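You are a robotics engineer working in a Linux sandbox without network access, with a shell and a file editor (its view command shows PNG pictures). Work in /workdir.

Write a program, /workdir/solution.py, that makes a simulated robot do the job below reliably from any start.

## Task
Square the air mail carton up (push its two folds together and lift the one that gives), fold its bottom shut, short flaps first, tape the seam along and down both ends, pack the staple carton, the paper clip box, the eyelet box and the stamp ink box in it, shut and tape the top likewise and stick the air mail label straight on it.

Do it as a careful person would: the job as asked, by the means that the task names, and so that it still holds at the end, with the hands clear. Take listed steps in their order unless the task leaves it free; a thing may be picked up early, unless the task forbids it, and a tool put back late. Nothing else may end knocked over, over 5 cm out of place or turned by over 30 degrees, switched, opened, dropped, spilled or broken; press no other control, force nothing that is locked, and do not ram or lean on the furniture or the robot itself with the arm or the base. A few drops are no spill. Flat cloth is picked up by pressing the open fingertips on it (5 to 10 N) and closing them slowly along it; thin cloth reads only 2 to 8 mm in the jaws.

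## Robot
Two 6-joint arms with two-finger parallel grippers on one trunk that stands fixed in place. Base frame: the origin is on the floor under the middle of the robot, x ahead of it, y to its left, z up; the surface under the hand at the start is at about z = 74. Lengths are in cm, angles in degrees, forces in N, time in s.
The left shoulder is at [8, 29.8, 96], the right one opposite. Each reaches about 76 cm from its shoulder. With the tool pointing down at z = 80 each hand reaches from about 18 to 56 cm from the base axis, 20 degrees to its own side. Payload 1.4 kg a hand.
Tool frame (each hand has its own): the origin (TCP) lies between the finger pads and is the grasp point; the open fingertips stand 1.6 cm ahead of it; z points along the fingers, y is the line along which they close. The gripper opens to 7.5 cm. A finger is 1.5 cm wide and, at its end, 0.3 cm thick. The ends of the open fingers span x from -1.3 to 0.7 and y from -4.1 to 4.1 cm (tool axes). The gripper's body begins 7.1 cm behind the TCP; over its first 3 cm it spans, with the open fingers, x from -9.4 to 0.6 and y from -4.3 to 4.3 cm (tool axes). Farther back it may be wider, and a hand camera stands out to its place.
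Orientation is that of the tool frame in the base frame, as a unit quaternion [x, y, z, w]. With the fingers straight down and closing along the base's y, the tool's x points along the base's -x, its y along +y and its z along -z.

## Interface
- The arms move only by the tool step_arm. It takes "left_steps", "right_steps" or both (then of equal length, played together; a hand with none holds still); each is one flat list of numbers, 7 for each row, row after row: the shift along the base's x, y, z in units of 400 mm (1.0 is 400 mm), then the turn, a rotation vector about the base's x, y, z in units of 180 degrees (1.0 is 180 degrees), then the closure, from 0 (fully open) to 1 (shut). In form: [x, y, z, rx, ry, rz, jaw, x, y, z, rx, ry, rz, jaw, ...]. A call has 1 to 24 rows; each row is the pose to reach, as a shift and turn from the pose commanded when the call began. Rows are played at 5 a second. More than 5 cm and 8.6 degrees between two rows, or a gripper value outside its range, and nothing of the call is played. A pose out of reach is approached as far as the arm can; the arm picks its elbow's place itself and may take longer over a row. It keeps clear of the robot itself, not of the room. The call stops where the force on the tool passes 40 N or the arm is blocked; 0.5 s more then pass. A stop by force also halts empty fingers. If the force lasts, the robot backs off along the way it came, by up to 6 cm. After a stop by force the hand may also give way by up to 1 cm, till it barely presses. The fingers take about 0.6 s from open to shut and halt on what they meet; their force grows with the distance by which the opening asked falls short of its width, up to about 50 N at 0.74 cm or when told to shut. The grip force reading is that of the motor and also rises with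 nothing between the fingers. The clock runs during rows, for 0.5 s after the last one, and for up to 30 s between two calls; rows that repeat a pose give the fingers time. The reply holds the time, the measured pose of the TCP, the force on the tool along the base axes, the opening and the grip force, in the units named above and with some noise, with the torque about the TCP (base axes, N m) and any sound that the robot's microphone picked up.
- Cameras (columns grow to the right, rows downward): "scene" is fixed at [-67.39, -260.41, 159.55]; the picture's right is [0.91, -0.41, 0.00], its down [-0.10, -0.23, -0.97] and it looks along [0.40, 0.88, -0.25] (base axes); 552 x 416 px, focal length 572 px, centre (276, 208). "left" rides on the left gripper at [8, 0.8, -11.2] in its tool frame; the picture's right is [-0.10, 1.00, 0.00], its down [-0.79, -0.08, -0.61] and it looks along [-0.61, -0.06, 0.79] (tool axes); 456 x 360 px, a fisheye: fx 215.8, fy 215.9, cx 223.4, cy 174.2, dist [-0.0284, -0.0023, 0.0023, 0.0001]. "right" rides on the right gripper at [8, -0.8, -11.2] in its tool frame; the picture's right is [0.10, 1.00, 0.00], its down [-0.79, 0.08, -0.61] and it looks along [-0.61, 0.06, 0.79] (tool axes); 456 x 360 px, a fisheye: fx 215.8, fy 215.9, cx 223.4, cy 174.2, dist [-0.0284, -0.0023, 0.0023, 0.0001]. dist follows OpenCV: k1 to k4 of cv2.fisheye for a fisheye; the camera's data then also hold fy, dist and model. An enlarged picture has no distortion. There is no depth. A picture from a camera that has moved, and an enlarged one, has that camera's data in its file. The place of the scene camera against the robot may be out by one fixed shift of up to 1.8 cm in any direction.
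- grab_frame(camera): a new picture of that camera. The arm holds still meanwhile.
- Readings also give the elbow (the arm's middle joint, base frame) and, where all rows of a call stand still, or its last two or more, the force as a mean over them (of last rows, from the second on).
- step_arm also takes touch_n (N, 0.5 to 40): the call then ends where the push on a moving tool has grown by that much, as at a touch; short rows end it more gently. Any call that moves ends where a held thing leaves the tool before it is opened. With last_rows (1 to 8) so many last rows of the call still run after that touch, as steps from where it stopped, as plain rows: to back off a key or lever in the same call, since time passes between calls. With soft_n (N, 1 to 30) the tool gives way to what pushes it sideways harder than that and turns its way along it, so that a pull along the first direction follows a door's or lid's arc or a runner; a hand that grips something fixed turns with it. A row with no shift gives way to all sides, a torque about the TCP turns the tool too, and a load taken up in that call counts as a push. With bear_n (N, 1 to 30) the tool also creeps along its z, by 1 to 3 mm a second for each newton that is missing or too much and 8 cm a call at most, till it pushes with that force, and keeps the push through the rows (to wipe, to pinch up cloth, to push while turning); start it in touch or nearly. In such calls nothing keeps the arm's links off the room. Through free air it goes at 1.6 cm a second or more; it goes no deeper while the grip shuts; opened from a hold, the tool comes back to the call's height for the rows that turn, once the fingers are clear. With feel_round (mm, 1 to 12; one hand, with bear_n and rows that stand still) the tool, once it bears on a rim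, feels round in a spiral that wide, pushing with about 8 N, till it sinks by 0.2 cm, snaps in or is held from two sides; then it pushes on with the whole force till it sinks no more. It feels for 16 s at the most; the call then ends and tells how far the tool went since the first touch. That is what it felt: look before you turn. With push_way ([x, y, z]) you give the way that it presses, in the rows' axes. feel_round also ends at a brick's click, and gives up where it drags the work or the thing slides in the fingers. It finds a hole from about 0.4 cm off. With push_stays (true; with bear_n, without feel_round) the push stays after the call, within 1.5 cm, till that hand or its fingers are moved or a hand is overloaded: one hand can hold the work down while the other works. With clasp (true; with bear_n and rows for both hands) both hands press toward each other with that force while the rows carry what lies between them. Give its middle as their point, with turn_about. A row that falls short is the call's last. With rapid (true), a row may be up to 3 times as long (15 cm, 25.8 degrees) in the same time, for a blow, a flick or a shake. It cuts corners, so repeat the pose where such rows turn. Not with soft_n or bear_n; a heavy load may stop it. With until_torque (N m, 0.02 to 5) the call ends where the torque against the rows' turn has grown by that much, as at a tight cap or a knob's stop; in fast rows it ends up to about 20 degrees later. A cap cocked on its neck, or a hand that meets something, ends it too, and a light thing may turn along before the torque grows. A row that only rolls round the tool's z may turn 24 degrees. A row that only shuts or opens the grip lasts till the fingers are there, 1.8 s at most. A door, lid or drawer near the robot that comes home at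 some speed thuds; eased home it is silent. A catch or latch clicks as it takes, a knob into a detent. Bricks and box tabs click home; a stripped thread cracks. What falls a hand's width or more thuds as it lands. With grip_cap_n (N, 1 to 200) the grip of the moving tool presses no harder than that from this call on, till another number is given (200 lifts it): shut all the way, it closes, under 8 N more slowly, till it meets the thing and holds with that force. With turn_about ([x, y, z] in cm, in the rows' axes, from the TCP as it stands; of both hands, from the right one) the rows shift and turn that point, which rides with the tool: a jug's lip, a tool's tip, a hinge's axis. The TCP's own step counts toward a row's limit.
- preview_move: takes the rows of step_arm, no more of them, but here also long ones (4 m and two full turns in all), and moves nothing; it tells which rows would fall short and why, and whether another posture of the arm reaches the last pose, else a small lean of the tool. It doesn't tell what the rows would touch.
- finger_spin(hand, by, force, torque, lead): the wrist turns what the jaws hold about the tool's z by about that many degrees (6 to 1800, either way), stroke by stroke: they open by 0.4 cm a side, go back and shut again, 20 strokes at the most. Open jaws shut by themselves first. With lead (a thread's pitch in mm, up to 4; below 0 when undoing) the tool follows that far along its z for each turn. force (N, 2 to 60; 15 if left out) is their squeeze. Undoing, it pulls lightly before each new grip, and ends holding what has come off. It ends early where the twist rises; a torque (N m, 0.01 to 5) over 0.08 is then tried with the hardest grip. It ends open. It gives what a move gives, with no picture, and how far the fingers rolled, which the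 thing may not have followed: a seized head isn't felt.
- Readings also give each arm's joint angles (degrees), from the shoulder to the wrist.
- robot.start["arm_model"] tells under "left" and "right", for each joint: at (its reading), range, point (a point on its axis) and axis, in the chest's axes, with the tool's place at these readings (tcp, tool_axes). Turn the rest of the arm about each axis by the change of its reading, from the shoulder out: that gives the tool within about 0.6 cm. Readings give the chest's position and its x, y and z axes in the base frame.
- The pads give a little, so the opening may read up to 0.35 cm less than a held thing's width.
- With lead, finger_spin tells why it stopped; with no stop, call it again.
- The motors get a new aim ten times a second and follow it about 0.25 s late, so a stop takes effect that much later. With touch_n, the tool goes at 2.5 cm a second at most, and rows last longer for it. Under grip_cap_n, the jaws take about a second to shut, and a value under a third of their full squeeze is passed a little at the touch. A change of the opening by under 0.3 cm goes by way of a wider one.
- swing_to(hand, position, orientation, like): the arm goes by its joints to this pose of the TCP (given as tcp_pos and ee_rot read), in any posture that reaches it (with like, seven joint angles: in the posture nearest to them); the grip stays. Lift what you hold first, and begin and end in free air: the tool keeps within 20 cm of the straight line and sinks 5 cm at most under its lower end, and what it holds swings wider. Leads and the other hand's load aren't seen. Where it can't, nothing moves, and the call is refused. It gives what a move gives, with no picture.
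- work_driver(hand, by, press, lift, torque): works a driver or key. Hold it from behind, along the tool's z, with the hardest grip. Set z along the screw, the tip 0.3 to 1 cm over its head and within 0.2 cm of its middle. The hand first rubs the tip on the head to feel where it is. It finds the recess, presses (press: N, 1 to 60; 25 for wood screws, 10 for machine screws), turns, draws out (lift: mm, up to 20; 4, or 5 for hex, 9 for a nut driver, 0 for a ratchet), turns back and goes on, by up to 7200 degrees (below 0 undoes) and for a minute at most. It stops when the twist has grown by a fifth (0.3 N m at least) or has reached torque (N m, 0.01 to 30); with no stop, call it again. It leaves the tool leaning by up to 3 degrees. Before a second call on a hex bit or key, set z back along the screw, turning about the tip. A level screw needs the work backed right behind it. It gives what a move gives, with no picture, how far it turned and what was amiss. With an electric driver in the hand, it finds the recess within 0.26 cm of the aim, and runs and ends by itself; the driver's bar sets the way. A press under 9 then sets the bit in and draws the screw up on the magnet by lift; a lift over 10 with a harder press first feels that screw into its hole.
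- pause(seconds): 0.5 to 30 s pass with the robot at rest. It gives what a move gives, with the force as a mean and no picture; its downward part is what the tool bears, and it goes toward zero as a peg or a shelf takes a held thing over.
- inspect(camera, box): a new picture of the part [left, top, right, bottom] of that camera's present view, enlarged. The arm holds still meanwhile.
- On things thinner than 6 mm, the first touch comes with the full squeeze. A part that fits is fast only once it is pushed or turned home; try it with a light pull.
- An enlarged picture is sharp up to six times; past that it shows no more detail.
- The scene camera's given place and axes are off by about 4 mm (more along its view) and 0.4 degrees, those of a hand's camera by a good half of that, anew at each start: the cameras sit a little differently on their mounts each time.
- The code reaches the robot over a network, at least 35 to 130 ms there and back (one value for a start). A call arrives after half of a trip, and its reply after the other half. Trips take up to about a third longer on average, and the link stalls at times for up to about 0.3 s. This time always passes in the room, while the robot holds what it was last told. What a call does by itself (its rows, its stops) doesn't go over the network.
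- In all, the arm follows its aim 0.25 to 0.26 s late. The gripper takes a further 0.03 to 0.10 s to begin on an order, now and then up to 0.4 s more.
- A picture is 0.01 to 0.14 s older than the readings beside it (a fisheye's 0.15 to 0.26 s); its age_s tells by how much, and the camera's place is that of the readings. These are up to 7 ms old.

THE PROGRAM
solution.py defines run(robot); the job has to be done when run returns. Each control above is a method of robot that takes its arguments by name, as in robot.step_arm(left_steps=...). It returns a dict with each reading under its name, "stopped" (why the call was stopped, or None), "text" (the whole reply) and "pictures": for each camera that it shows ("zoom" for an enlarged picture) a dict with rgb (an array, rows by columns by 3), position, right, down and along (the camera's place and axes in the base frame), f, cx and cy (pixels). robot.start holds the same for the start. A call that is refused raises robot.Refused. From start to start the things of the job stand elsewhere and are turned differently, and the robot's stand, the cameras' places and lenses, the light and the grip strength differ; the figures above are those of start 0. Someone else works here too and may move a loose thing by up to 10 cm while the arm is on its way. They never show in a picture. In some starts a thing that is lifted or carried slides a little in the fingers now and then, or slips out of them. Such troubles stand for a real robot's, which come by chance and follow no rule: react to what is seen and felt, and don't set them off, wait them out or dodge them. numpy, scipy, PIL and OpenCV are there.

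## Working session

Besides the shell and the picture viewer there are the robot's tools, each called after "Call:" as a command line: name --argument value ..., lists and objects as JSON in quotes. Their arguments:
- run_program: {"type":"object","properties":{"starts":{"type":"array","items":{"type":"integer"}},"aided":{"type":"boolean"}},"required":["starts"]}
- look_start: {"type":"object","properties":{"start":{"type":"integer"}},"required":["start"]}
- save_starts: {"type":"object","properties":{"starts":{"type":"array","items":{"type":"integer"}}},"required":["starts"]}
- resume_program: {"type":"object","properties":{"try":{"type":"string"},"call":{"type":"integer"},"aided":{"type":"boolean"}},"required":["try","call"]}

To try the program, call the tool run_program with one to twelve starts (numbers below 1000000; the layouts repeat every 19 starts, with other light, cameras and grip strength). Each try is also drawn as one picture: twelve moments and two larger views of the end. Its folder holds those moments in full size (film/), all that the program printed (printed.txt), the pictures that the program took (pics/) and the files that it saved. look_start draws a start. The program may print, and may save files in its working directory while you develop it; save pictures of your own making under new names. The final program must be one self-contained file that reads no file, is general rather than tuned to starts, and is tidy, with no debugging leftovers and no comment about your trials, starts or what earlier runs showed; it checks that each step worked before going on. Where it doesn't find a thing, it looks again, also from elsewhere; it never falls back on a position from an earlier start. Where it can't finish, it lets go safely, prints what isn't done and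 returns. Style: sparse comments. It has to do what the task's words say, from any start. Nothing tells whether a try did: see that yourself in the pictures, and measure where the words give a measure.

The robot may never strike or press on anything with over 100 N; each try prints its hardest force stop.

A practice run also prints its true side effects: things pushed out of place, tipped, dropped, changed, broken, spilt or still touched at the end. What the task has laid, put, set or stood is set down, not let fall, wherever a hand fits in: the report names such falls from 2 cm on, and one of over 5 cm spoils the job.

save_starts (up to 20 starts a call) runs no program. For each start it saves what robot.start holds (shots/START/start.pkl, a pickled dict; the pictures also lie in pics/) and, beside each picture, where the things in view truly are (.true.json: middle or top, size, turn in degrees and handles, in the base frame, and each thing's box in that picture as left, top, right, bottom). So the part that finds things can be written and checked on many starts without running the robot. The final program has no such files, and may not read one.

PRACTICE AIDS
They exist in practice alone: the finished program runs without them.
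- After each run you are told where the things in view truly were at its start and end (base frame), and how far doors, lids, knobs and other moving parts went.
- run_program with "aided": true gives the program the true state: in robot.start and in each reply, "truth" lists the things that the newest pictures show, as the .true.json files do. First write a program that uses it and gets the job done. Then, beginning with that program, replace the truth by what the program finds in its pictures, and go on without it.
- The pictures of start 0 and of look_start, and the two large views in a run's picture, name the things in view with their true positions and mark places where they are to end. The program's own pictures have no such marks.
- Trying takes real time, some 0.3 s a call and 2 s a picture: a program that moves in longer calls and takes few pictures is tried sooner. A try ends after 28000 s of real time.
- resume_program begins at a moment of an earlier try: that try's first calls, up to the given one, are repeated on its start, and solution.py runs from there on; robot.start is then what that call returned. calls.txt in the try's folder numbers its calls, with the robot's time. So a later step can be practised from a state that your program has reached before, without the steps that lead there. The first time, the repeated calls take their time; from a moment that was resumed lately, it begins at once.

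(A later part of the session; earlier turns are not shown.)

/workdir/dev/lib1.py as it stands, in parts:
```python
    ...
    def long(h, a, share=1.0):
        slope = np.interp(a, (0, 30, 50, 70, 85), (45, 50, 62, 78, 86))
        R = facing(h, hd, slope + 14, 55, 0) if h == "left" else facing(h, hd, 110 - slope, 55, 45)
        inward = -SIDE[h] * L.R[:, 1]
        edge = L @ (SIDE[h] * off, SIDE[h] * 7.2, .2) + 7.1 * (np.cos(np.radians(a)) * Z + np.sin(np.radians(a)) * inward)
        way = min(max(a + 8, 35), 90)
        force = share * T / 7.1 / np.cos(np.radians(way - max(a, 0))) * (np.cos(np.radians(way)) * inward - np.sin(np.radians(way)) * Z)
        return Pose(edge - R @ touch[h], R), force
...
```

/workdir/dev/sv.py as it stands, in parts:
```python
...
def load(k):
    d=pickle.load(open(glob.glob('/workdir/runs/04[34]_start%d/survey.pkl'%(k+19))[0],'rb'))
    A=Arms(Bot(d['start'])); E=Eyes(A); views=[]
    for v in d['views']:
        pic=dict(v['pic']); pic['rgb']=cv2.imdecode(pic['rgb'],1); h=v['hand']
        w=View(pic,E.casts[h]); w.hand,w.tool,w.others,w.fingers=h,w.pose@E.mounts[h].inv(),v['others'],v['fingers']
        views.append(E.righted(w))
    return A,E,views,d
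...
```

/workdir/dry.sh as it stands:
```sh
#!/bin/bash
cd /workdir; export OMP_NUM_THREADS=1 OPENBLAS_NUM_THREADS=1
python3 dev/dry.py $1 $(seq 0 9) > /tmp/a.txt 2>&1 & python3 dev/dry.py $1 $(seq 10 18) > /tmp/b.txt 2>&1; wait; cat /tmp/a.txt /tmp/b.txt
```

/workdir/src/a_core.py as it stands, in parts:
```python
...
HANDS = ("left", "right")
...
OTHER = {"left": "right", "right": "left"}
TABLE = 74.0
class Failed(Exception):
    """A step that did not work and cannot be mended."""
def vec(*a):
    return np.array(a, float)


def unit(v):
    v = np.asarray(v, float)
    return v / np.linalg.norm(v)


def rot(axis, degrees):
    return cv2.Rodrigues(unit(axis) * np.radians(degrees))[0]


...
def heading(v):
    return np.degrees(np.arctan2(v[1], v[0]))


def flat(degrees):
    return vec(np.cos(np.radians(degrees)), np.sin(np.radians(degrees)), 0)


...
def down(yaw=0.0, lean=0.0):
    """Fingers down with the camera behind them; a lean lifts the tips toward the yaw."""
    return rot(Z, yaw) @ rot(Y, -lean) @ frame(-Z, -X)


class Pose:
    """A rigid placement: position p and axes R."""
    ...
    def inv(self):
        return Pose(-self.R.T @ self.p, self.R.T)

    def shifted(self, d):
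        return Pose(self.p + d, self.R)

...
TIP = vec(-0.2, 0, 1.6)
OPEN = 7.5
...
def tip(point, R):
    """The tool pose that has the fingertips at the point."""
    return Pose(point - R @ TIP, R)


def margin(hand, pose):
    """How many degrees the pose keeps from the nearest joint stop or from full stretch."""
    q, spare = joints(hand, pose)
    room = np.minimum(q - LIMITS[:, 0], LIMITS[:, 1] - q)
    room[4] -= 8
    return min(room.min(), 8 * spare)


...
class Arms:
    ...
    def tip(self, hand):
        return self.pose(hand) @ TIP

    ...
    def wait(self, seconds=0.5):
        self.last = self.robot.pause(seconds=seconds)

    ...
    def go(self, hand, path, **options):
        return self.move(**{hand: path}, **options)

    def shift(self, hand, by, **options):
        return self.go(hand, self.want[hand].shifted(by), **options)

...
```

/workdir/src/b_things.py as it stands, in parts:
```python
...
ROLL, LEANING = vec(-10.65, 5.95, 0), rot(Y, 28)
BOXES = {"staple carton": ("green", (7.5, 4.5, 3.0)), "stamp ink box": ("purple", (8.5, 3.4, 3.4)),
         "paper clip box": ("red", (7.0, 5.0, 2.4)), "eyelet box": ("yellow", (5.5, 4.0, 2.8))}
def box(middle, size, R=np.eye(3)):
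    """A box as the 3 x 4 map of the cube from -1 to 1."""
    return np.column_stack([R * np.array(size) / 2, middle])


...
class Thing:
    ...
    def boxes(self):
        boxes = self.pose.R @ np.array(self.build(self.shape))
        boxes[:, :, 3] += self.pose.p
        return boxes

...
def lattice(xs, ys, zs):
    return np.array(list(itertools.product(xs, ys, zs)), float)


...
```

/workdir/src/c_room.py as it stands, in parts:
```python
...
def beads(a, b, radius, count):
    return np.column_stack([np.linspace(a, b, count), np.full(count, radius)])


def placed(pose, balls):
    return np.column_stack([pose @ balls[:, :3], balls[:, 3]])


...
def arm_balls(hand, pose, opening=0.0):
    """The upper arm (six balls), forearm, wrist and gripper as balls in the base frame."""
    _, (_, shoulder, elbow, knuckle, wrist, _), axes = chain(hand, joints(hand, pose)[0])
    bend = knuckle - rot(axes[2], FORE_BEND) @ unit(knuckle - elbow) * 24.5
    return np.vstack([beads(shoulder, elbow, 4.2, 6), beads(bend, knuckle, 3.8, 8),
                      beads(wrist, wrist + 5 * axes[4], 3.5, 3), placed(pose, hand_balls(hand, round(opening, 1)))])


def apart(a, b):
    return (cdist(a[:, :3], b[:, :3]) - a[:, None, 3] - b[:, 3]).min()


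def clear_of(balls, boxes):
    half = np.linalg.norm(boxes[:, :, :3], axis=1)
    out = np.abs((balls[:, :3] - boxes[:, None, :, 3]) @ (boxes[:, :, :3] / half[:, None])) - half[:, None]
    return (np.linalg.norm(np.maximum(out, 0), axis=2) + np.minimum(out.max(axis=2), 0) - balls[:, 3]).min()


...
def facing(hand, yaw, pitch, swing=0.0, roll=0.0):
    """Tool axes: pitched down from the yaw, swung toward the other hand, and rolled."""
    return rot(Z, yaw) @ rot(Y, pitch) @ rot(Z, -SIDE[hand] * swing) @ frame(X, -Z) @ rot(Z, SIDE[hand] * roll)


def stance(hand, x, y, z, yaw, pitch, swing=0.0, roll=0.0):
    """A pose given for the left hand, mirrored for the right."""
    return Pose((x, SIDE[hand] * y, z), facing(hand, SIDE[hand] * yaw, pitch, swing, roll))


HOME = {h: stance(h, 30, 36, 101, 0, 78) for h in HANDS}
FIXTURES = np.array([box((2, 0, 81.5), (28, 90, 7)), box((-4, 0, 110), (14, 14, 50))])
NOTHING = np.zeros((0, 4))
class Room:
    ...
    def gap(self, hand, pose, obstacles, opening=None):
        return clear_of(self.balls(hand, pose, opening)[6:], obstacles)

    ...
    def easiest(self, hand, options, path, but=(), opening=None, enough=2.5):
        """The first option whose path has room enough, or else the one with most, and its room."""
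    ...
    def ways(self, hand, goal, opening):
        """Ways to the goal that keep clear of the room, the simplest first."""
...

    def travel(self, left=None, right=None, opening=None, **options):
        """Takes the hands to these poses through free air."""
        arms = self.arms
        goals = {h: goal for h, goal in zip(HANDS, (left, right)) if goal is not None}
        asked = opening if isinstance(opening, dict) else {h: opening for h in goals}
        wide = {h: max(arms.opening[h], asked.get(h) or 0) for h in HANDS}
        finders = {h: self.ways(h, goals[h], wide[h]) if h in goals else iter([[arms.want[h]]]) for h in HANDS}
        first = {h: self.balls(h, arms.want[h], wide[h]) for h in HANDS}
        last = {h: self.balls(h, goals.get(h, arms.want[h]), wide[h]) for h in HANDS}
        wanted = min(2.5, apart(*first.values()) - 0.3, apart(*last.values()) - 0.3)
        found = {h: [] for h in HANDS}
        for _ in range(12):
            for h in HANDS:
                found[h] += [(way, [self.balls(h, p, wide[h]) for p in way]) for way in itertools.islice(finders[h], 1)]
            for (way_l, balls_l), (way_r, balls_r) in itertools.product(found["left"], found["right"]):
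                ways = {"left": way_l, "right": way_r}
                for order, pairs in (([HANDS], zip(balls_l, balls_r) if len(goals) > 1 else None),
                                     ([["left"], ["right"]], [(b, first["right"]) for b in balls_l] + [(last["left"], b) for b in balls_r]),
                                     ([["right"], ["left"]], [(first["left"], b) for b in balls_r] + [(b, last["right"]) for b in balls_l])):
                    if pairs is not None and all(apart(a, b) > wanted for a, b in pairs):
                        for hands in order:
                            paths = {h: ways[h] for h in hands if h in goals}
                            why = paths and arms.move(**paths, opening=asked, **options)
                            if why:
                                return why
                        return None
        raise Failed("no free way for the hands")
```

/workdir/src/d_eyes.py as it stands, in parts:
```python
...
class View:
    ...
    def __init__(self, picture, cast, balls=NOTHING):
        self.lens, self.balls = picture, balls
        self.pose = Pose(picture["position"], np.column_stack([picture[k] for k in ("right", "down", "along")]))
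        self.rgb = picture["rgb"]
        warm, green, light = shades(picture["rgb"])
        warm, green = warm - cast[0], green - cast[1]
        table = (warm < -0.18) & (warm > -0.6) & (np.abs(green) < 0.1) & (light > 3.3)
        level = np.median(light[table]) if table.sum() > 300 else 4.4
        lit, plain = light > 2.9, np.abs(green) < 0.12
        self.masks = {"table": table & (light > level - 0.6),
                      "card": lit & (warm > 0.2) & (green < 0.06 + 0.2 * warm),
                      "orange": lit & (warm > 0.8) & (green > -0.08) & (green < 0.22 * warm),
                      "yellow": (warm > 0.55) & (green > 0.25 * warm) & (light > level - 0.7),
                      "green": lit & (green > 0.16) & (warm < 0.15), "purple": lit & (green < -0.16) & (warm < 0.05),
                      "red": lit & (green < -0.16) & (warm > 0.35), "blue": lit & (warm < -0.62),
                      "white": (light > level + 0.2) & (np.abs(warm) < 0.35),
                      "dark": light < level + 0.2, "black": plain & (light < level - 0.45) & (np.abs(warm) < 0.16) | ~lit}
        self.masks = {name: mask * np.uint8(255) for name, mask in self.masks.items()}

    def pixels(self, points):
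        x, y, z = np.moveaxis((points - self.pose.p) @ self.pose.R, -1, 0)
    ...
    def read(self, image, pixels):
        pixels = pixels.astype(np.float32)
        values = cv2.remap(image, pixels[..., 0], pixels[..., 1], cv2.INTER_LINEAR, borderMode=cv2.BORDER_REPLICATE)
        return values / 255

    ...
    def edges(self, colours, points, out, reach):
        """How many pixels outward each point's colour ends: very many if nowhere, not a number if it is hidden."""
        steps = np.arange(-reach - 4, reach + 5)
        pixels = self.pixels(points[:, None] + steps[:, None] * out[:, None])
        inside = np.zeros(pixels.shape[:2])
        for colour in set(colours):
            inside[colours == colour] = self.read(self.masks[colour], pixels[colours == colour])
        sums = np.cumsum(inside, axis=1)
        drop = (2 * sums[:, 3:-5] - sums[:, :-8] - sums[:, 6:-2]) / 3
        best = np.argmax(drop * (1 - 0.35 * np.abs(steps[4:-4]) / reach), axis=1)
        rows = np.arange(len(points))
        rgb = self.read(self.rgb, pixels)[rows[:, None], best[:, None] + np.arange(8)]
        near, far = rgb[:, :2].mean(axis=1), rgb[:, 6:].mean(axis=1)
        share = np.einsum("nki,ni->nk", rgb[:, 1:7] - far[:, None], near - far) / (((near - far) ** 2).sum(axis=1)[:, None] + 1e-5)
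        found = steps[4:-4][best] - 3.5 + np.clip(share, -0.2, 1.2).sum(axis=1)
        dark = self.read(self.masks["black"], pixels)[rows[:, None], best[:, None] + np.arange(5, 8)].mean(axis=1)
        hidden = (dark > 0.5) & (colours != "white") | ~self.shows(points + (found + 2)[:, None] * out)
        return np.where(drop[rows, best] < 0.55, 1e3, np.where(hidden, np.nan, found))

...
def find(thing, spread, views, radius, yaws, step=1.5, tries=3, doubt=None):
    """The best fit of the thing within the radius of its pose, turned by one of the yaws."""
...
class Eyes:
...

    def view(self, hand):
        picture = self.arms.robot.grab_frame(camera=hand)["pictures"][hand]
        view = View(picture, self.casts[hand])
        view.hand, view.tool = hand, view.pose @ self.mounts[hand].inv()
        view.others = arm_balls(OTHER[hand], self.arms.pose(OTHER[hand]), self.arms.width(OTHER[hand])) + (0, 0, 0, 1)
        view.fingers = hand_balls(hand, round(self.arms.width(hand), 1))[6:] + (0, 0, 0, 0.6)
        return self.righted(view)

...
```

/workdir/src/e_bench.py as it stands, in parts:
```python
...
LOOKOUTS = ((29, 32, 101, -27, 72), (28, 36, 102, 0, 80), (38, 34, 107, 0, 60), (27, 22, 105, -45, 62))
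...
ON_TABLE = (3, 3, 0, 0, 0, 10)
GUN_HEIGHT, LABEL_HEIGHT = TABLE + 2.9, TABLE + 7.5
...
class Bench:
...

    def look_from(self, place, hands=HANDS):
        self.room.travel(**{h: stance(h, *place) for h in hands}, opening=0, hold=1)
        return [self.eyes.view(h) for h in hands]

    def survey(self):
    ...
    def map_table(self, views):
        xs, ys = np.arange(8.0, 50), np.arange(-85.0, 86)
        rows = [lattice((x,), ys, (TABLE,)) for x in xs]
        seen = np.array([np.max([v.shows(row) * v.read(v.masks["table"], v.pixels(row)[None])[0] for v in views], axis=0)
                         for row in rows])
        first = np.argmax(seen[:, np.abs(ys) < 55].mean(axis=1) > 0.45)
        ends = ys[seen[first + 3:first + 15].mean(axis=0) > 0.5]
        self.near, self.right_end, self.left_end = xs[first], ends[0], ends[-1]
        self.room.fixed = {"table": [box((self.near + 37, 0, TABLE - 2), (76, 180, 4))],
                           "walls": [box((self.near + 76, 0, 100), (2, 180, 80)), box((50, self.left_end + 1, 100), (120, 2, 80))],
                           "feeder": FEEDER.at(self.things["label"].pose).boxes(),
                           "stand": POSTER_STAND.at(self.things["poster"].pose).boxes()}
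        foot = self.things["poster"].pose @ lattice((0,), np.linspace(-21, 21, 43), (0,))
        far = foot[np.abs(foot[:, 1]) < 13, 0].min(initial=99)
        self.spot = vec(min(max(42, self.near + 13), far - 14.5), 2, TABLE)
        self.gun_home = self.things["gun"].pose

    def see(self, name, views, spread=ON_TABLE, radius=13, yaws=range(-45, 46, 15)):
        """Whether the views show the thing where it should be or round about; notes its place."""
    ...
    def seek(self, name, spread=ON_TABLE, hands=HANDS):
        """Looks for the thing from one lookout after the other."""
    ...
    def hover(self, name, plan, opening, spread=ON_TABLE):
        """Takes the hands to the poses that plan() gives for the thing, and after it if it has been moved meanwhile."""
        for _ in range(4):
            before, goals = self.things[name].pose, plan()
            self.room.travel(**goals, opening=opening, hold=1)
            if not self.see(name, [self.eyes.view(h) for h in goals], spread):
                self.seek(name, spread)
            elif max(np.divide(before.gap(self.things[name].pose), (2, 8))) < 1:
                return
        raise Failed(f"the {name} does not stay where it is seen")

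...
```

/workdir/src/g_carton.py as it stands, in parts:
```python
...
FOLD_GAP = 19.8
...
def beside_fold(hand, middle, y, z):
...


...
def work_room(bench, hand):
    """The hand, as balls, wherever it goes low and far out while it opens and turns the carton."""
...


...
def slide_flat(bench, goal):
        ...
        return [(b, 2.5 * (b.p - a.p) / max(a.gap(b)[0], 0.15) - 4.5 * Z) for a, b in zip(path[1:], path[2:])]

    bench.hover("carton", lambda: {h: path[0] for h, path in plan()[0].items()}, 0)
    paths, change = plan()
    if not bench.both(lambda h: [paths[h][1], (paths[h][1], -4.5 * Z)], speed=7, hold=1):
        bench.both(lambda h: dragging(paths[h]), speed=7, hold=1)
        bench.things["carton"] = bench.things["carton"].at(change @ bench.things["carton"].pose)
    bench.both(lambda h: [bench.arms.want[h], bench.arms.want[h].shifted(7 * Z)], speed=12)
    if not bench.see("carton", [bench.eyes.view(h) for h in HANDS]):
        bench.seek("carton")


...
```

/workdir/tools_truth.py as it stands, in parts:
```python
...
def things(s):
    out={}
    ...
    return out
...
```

View /workdir/pics/m.png

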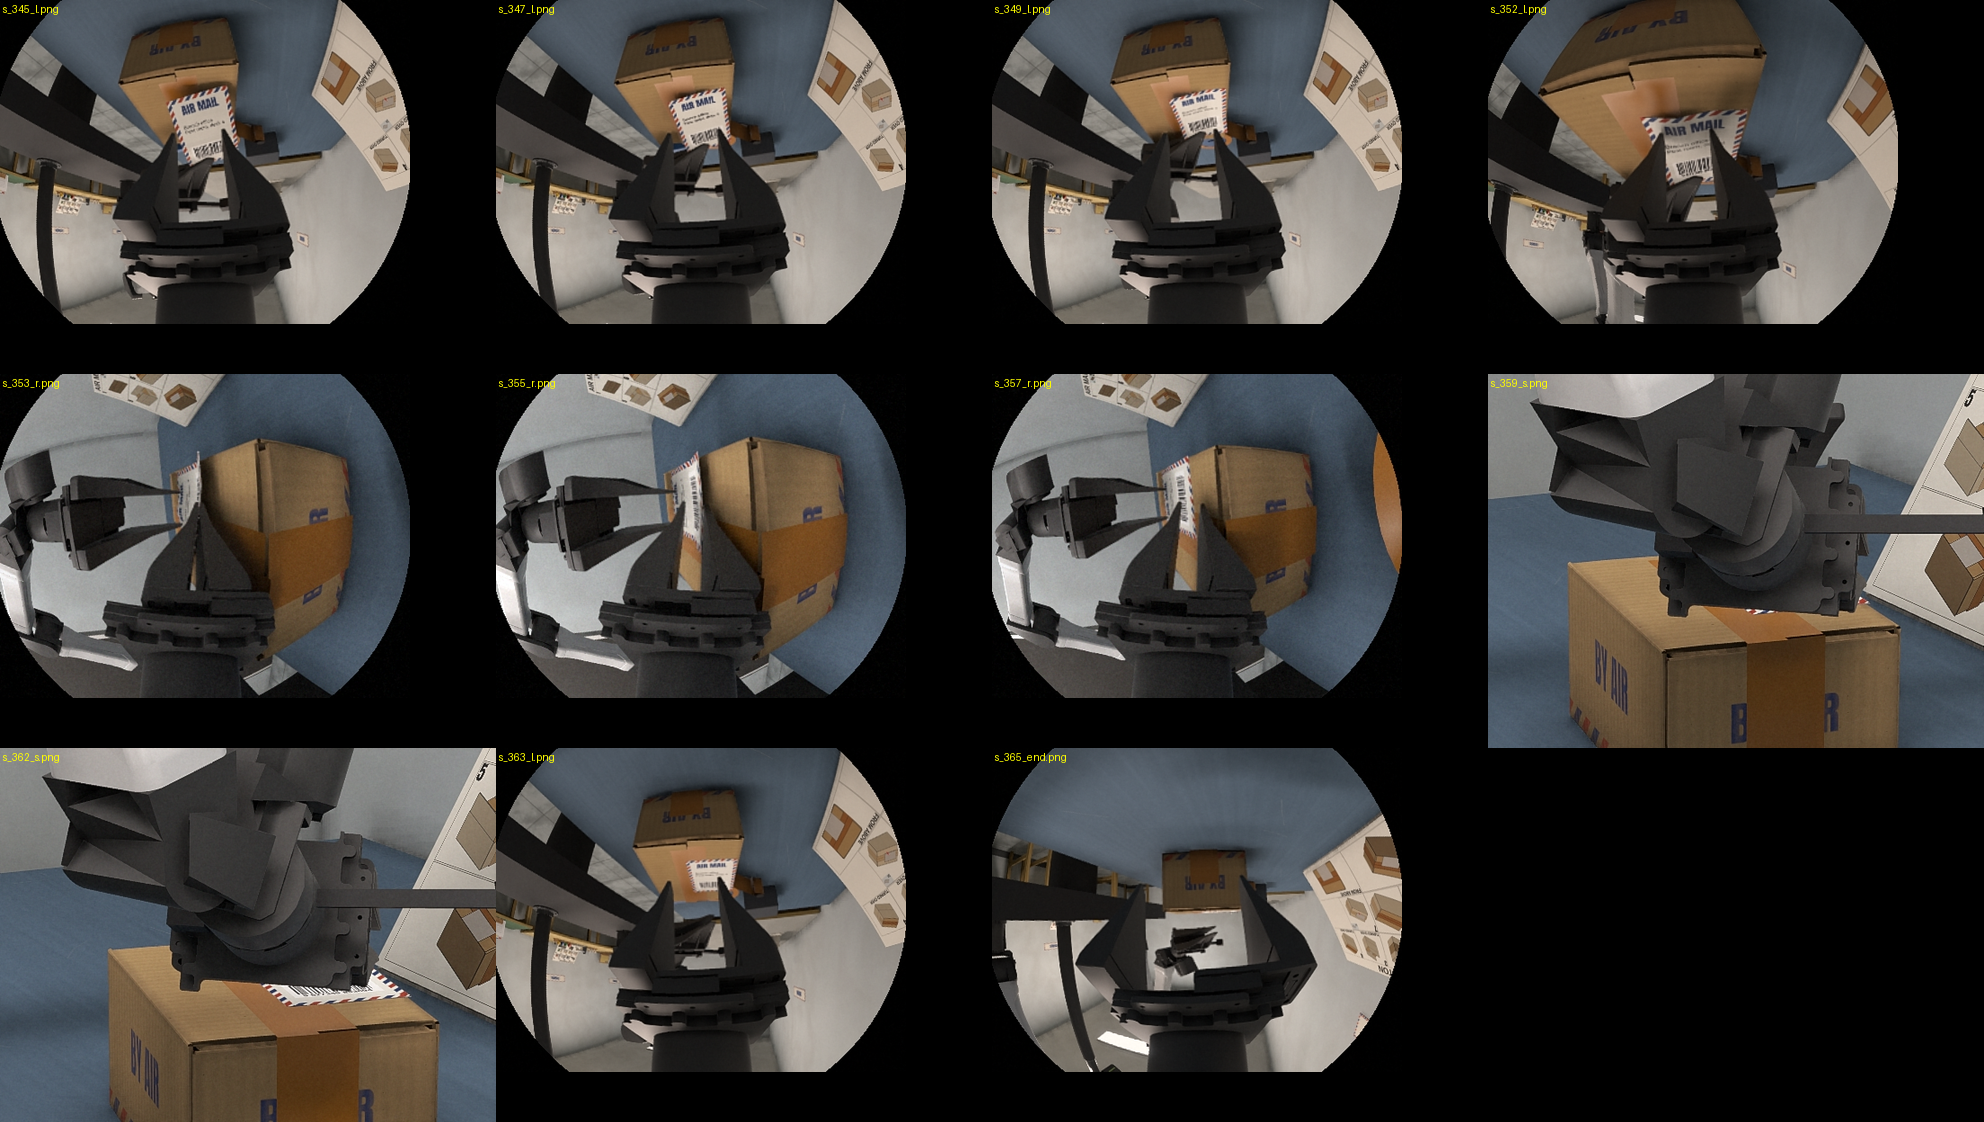

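```bash
cd /workdir; cp -r src /tmp/src_045; python3 - <<'E'
import re
def sub(f,a,b,n=1):
    s=open(f).read(); assert a in s,(f,a); open(f,'w').write(s.replace(a,b) if n==0 else s.replace(a,b,n))
# room
f='src/c_room.py'
sub(f,'box((-4, 0, 110), (14, 14, 50))','box((-7, 0, 110), (9, 9, 50))')
sub(f,'''    def travel(self, left=None, right=None, opening=None, **options):
        """Takes the hands to these poses through free air."""
        arms = self.arms
        goals = {h: goal for h, goal in zip(HANDS, (left, right)) if goal is not None}
        asked = opening if isinstance(opening, dict) else {h: opening for h in goals}
''','''    def travel(self, left=None, right=None, opening=None, **options):
        """Takes the hands to these poses through free air, by another way if they are stopped."""
        goals = {h: goal for h, goal in zip(HANDS, (left, right)) if goal is not None}
        asked = opening if isinstance(opening, dict) else {h: opening for h in goals}
        if all(self._try_way(goals, asked, skip, options) for skip in range(3)):
            raise Failed("the hands are held up on their way")

    def _try_way(self, goals, asked, skip, options):
        arms = self.arms
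''')
sub(f,'''finders = {h: self.ways(h, goals[h], wide[h]) if h in goals else iter([[arms.want[h]]]) for h in HANDS}''',
'''finders = {h: itertools.islice(self.ways(h, goals[h], wide[h]), skip, None) if h in goals else iter([[arms.want[h]]])
                   for h in HANDS}''')
sub(f,'''HOME = {h''','''def leaning(yaw, lean, roll=0.0):
    """Tool axes for a hand whose body leans toward the yaw."""
    return down(yaw + 180, lean) @ rot(Z, roll)


HOME = {h''')
# eyes
f='src/d_eyes.py'
sub(f,'''        self.masks = {name: mask * np.uint8(255) for name, mask in self.masks.items()}
''','''        self.masks = {name: mask * np.uint8(255) for name, mask in self.masks.items()}
        self.masks["paper"] = cv2.morphologyEx(self.masks["white"], cv2.MORPH_CLOSE, np.ones((7, 7), np.uint8))
''')
sub(f,'''hidden = (dark > 0.5) & (colours != "white")''','''hidden = (dark > 0.5) & (colours != "white")''')
sub(f,'''    def view(self, hand):
''','''    def view(self, hand, held=NOTHING):
''')
sub(f,'''view.others = arm_balls(OTHER[hand], self.arms.pose(OTHER[hand]), self.arms.width(OTHER[hand])) + (0, 0, 0, 1)''',
'''other = arm_balls(OTHER[hand], self.arms.pose(OTHER[hand]), self.arms.width(OTHER[hand]))
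        view.others = np.vstack([other, held]) + (0, 0, 0, 1)''')
f='src/e_bench.py'
sub(f,'''    def look_from(self, place, hands=HANDS):
        self.room.travel(**{h: stance(h, *place) for h in hands}, opening=0, hold=1)
        return [self.eyes.view(h) for h in hands]
''','''    def views(self, hands=HANDS):
        held = np.vstack([placed(self.arms.pose(h), self.room.held[h]) for h in HANDS])
        return [self.eyes.view(h, held) for h in hands]

    def look_from(self, place, hands=HANDS):
        hands = [h for h in hands if not len(self.room.held[h])]
        self.room.travel(**{h: stance(h, *place) for h in hands}, opening=0, hold=1)
        return self.views(hands)
''')
sub(f,'[self.eyes.view(h) for h in goals]','self.views(goals)')
sub(f,'''        self.gun_home = self.things["gun"].pose
''','')
sub('src/g_carton.py','[bench.eyes.view(h) for h in HANDS]','bench.views()')
E
cat > src/f_carry.py <<'E'


# ---------------------------------------------------------------- carrying the tape gun and the boxes

GUN_BALLS = np.vstack([beads((-28, 3.15, 0), (-17, 3.15, 0), 1.5, 5), beads((-4, 2, 0), (-0.5, 0.3, 0), 2.4, 2),
                       [(*(ROLL + 3.1 * flat(a)), 2.6) for a in range(0, 360, 45)]])
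GUN_MIDDLE, GUN_WEIGHT, HANDLE = vec(-12, 4.5, 0), 4.5, 2.2
FORWARD = [Pose((-22.6, 3.15, -0.7), down(0, lean)) for lean in (0, -8, -16, 10)]
BACKWARD = Pose((-19.4, 3.15, -0.7), down(180))

# In the carton: the box's place along and across the seam and its tilt; the hand's lean and its place along the box.
SLOTS = {"staple carton": (2.3, -3.0, -13, -4, 2.0), "paper clip box": (-6.0, 1.9, 9, 29, -0.2),
         "eyelet box": (-5.7, -3.7, -17, 30, 0.3), "stamp ink box": (2.5, 2.0, 2.5, 0, 2.8)}


def way_up(pose, balls, rise):
    """From the table up into the air, out from under the robot's beam first where that is needed."""
    out = max(0, 17.5 - (placed(pose, balls) @ (1, 0, 0, -1)).min()) * X
    return [pose.shifted(by) for by in ([0.3 * Z, out + 0.3 * Z] if out[0] else []) + [out + rise * Z]]


def holds(bench, hand, width):
    return abs(bench.arms.width(hand) - width) < 1


def take_up(bench, hand, name, grip, balls, weight, rise, width, **squeeze):
    """Grips the thing under the hand and lifts it; says whether it has come along."""
    arms, at = bench.arms, bench.things[name].pose @ grip
    wide, balls = arms.opening[hand], placed(grip.inv(), balls)
    if not arms.go(hand, at, speed=8, hold=1):
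        arms.grip(hand, 0, **squeeze)
        if holds(bench, hand, width):
            bench.room.held[hand], arms.load[hand] = balls, (weight[0] * Z, grip.inv() @ weight[1])
            arms.wait(0.5)
            stopped = arms.go(hand, way_up(at, balls, rise), speed=9)
            if holds(bench, hand, width):
                if not stopped:
                    bench.carried[name] = bench.things.pop(name)
                    return True
                arms.go(hand, at, speed=8)
    let_go(bench, hand, wide)
    arms.go(hand, at.shifted(rise * Z))
    return False


def let_go(bench, hand, opening):
    arms = bench.arms
    bench.room.held[hand], arms.load[hand], arms.point[hand] = NOTHING, (np.zeros(3), TIP), TIP
    arms.go(hand, arms.want[hand])
    arms.grip(hand, opening, grip_cap_n=200)


def set_down(bench, hand, name, pose, grip, rise, width, opening):
    """Carries the held thing to the pose and leaves it there; says whether it stayed in the hand so long."""
    arms, end = bench.arms, pose @ grip
    *low, high = way_up(end, bench.room.held[hand], rise)
    bench.room.travel(**{hand: high}, speed=15, spin=30)
    kept = holds(bench, hand, width)
    if kept:
        arms.go(hand, low[::-1] + [end], speed=8, hold=1)
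    let_go(bench, hand, opening)
    if kept:
        arms.shift(hand, rise * Z)
    bench.things[name] = bench.carried.pop(name).at(pose)
    return kept


def gun_grip(bench, grips, poses):
    """The easiest of the grips for the gun at all these poses."""
    return bench.room.easiest("right", grips, lambda grip: [(pose @ grip).shifted(z * Z) for pose in poses for z in (0, 10)],
                              but=("gun", "carton", "table"), opening=5.5, enough=2.2)


def take_gun(bench, grips, goals=()):
    def grip():
        return gun_grip(bench, grips, [bench.things["gun"].pose, *goals])[0]

    for _ in range(3):
        bench.hover("gun", lambda: {"right": (bench.things["gun"].pose @ grip()).shifted(10 * Z)}, 5.5)
        chosen, bench.gun_home = grip(), bench.gun_home or bench.things["gun"].pose
        if take_up(bench, "right", "gun", chosen, GUN_BALLS, (GUN_WEIGHT, GUN_MIDDLE), 11, HANDLE):
            return chosen
    raise Failed("the tape gun could not be picked up")


def lay_gun(bench, goal, grip):
    """Sets the held gun down and says whether it is then seen to lie at the goal."""
    set_down(bench, "right", "gun", goal, grip, 11, HANDLE, 5.5)
    if not bench.see("gun", bench.views(["right"])):
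        bench.seek("gun")
    return max(np.divide(goal.gap(bench.things["gun"].pose), (2.5, 10))) < 1


def move_gun(bench, goal):
    if not any(lay_gun(bench, goal, take_gun(bench, FORWARD, [goal])) for _ in range(3)):
        raise Failed("the tape gun could not be moved")


def parking_place(bench):
    """A place aside for the gun, turned so far that it can be gripped from either end."""
    best, lane = (None, -np.inf), work_room(bench, "right")
    obstacles = bench.room.obstacles(("gun", "carton", "table"))
    places = lattice(np.arange(bench.near + 6, 50, 2), np.arange(-30, bench.right_end + 8, -2), range(25, 75, 6))
    costs = 0.02 * np.linalg.norm(places[:, :2] - (36, -38), axis=1)
    for (x, y, yaw), cost in zip(places[np.argsort(costs)], np.sort(costs)):
        pose = Pose((x, y, GUN_HEIGHT), rot(Z, yaw)) @ Pose(-ROLL)
        balls = placed(pose, GUN_BALLS)
        score = min(clear_of(balls, obstacles), apart(balls, lane) + 0.5, margin("right", pose @ BACKWARD) / 8, 2.5)
        if "carton" in bench.things:
            score = min(score, clear_of(balls, bench.things["carton"].boxes()))
        if score - cost > best[1]:
            score = min(score, gun_grip(bench, [BACKWARD], [pose])[1], gun_grip(bench, FORWARD[:1], [pose])[1])
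            best = max(best, (pose, score - cost), key=lambda pair: pair[1])
    return best[0]


def box_opening(thing):
    return min(OPEN, thing.shape[1] + 2.8)


def box_grips(thing, lean, along, skew=0, tilt=0):
    """A grip across the box from either end."""
    height = max(thing.shape[2] - 1.7, 0.8) + 0.06 * abs(tilt)
    return [Pose(R=rot(Z, end)) @ tip(vec(along, 0, height), down(skew, lean) @ rot(X, tilt)) for end in (0, 180)]


def easiest_grip(bench, name, thing, grips):
    return bench.room.easiest("left", grips, lambda grip: [(thing.pose @ grip).shifted(z * Z) for z in (0.3, 7)],
                              but=(name, "table", "carton"), opening=box_opening(thing), enough=1.8)


def packing_grip(bench, name, thing):
    return easiest_grip(bench, name, thing, box_grips(thing, *SLOTS[name][3:]))


def any_grip(bench, name, thing):
    """The most upright grip that has room, and that room."""
    slants = itertools.product((0, 15, -15, 30, 40, 48), (0, 15, -15), (0, 8, -8))
    return easiest_grip(bench, name, thing, [
        grip for lean, skew, tilt in sorted(slants, key=lambda slant: np.abs(slant) @ (1, 1.5, 4))
        for grip in box_grips(thing, lean, (1.9 - thing.shape[0] / 2) * (lean > 30), skew, tilt)])


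def take_box(bench, name, choose):
    """Picks the box up with the grip that is chosen for it; returns that grip, or None if the box has not come along."""
    def grip():
        return choose(bench, name, bench.things[name])

    bench.hover(name, lambda: {"left": (bench.things[name].pose @ grip()[0]).shifted(7 * Z)}, box_opening(bench.things[name]))
    (chosen, ease), (length, width, height) = grip(), bench.things[name].shape
    balls = beads((-length / 3, 0, height / 2), (length / 3, 0, height / 2), width / 2, 3)
    if ease > 0.3 and take_up(bench, "left", name, chosen, balls, (1.0, height / 2 * Z), 7, width, grip_cap_n=25):
        return chosen
    seek_box(bench, name)
    return None


def draw_near(bench, name):
    """Hooks the open fingertips behind a box that is too far off to be gripped, and pulls."""
    arms, shoulder = bench.arms, vec(6, 30, TABLE)

    def stroke():
        thing = bench.things[name]
        pull = unit(shoulder + 30 * X - thing.pose.p)
        behind = np.min(thing.shape[:2] / 2 / (np.abs(pull @ thing.pose.R)[:2] + 1e-6)) + 0.6
        top = thing.pose.p + (thing.shape[2] - 0.6) * Z - behind * pull
        points = [top + 6 * Z, top, top + 10 * pull]
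        leans = [facing("left", heading(top - shoulder), pitch, 0, roll) for roll in (0, 70, -70) for pitch in (60, 50, 42)]
        R = bench.room.easiest("left", leans, lambda R: [tip(p, R) for p in points], but=(name,), opening=2.5, enough=2)[0]
        return [tip(p, R) for p in points], pull

    bench.hover(name, lambda: {"left": stroke()[0][0]}, 2.5)
    (_, top, end), pull = stroke()
    arms.go("left", [top, (top, -2 * Z)], speed=6, hold=1) or arms.go("left", (end, 2 * pull - 2 * Z), speed=6)
    arms.go("left", [arms.want["left"].shifted(-0.7 * pull), arms.want["left"].shifted(7 * Z - pull)])
    bench.things[name] = bench.things[name].at(bench.things[name].pose.shifted(9 * pull))
    if not bench.see(name, bench.views(["left"])):
        seek_box(bench, name)


def readiness(bench, name, thing):
    """Over 1 where the box is out of the carton's way and can be gripped as it is to be packed."""
    return min(thing.pose.p[1] - 27, clear_of(work_room(bench, "left"), thing.boxes()), packing_grip(bench, name, thing)[1])


def free_spot(bench, name, grip):
    thing, best = bench.carried[name], (None, -np.inf)
    others = [bench.things[other].pose.p for other in BOXES if other in bench.things] + [vec(0, 0, 0)]
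    spots = lattice(np.arange(max(bench.near + 5, 27), 56, 2), np.arange(31, bench.left_end - 6, 2), (TABLE,))
    costs = 0.3 * np.maximum(11 - cdist(spots, others).min(axis=1), 0) + 0.01 * np.linalg.norm(spots - (46, 34, TABLE), axis=1)
    for spot, cost in zip(spots[np.argsort(costs)], np.sort(costs)):
        if 1.8 - cost > best[1]:
            there = thing.at(Pose(spot, rot(Z, heading(spot - (6, 30, 0)) - heading(grip.R[:, 1]) + 90)))
            score = min(readiness(bench, name, there), easiest_grip(bench, name, there, [grip])[1], 1.8)
            best = max(best, (there.pose, score - cost), key=lambda pair: pair[1])
    return best[0]


def stage_box(bench, name, ready):
    """Moves the box till it lies so that ready() gives over 1 for it."""
    for _ in range(6):
        thing = bench.things[name]
        if ready(thing) > 1:
            return
        if any_grip(bench, name, thing)[1] < 1:
            draw_near(bench, name)
        elif grip := take_box(bench, name, any_grip):
            if not (set_down(bench, "left", name, free_spot(bench, name, grip), grip, 7, thing.shape[1], box_opening(thing))
                    and bench.see(name, bench.views(["left"]))):
                seek_box(bench, name)
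    raise Failed(f"the {name} could not be brought within reach")


def seek_box(bench, name):
    """Looks for a box that may have fallen on any of its sides."""
    thing, views = bench.things[name], []
    length, width, height = BOXES[name][1]
    for k, place in enumerate(LOOKOUTS * 2):
        views += bench.look_from(place, HANDS[:1 + k // len(LOOKOUTS)])
        fits = [find(thing.at(shape=shape), ON_TABLE, views[-4:], 55, range(0, 180, 20))
                for shape in ((length, width, height), (length, height, width), (width, height, length))]
        fit = max(fits, key=lambda fit: fit.count * fit.share * (1.1 if fit is fits[0] else 1))
        if fit.sure:
            bench.things[name] = fit.thing
            return
    raise Failed(f"the {name} is not to be seen")


def make_room(bench):
    feeder = np.concatenate([bench.room.fixed["feeder"], bench.things["label"].boxes()])
    for y in np.arange(-2, 4.1, 0.5):
        bench.flat_spot = vec(bench.spot[0], y, TABLE)
        if clear_of(arm_balls("right", beside_fold("right", Pose(bench.flat_spot), FOLD_GAP, 0)), feeder) > 1:
            break
    bench.room.travel(**HOME)
    bench.gun_park = parking_place(bench)
    move_gun(bench, bench.gun_park)
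    bench.room.travel(right=HOME["right"])
    for name in sorted(BOXES, key=lambda name: bench.things[name].pose.p[0]):
        stage_box(bench, name, lambda thing: readiness(bench, name, thing))
E
./dry.sh 3
```

```text
Traceback (most recent call last):
  File "/workdir/dev/dry.py", line 49, in <module>
    for words,step in STEPS[1:int(sys.argv[1])+1]: step(b)
                                                   ~~~~^^^
  File "/workdir/src/f_carry.py", line 237, in make_room
    move_gun(bench, bench.gun_park)
    ~~~~~~~~^^^^^^^^^^^^^^^^^^^^^^^
  File "/workdir/src/f_carry.py", line 95, in move_gun
    if not any(lay_gun(bench, goal, take_gun(bench, FORWARD, [goal])) for _ in range(3)):
           ~~~^^^^^^^^^^^^^^^^^^^^^^^^^^^^^^^^^^^^^^^^^^^^^^^^^^^^^^^^^^^^^^^^^^^^^^^^^^
  File "/workdir/src/f_carry.py", line 95, in <genexpr>
    if not any(lay_gun(bench, goal, take_gun(bench, FORWARD, [goal])) for _ in range(3)):
                                    ~~~~~~~~^^^^^^^^^^^^^^^^^^^^^^^^
  File "/workdir/src/f_carry.py", line 79, in take_gun
    bench.hover("gun", lambda: {"right": (bench.things["gun"].pose @ grip()).shifted(10 * Z)}, 5.5)
    ~~~~~~~~~~~^^^^^^^^^^^^^^^^^^^^^^^^^^^^^^^^^^^^^^^^^^^^^^^^^^^^^^^^^^^^^^^^^^^^^^^^^^^^^^^^^^^^
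  File "/workdir/src/e_bench.py", line 104, in hover
    if not self.see(name, self.views(goals), spread):
                          ~~~~~~~~~~^^^^^^^
  File "/workdir/src/e_bench.py", line 34, in views
    return [self.eyes.view(h, held) for h in hands]
            ~~~~~~~~~~~~~~^^^^^^^^^
TypeError: view() takes 2 positional arguments but 3 were given
Traceback (most recent call last):
  File "/workdir/dev/dry.py", line 49, in <module>
    for words,step in STEPS[1:int(sys.argv[1])+1]: step(b)
                                                   ~~~~^^^
  File "/workdir/src/f_carry.py", line 237, in make_room
    move_gun(bench, bench.gun_park)
    ~~~~~~~~^^^^^^^^^^^^^^^^^^^^^^^
  File "/workdir/src/f_carry.py", line 95, in move_gun
    if not any(lay_gun(bench, goal, take_gun(bench, FORWARD, [goal])) for _ in range(3)):
           ~~~^^^^^^^^^^^^^^^^^^^^^^^^^^^^^^^^^^^^^^^^^^^^^^^^^^^^^^^^^^^^^^^^^^^^^^^^^^
  File "/workdir/src/f_carry.py", line 95, in <genexpr>
    if not any(lay_gun(bench, goal, take_gun(bench, FORWARD, [goal])) for _ in range(3)):
                                    ~~~~~~~~^^^^^^^^^^^^^^^^^^^^^^^^
  File "/workdir/src/f_carry.py", line 79, in take_gun
    bench.hover("gun", lambda: {"right": (bench.things["gun"].pose @ grip()).shifted(10 * Z)}, 5.5)
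    ~~~~~~~~~~~^^^^^^^^^^^^^^^^^^^^^^^^^^^^^^^^^^^^^^^^^^^^^^^^^^^^^^^^^^^^^^^^^^^^^^^^^^^^^^^^^^^^
  File "/workdir/src/e_bench.py", line 104, in hover
    if not self.see(name, self.views(goals), spread):
                          ~~~~~~~~~~^^^^^^^
  File "/workdir/src/e_bench.py", line 34, in views
    return [self.eyes.view(h, held) for h in hands]
            ~~~~~~~~~~~~~~^^^^^^^^^
TypeError: view() takes 2 positional arguments but 3 were given
```

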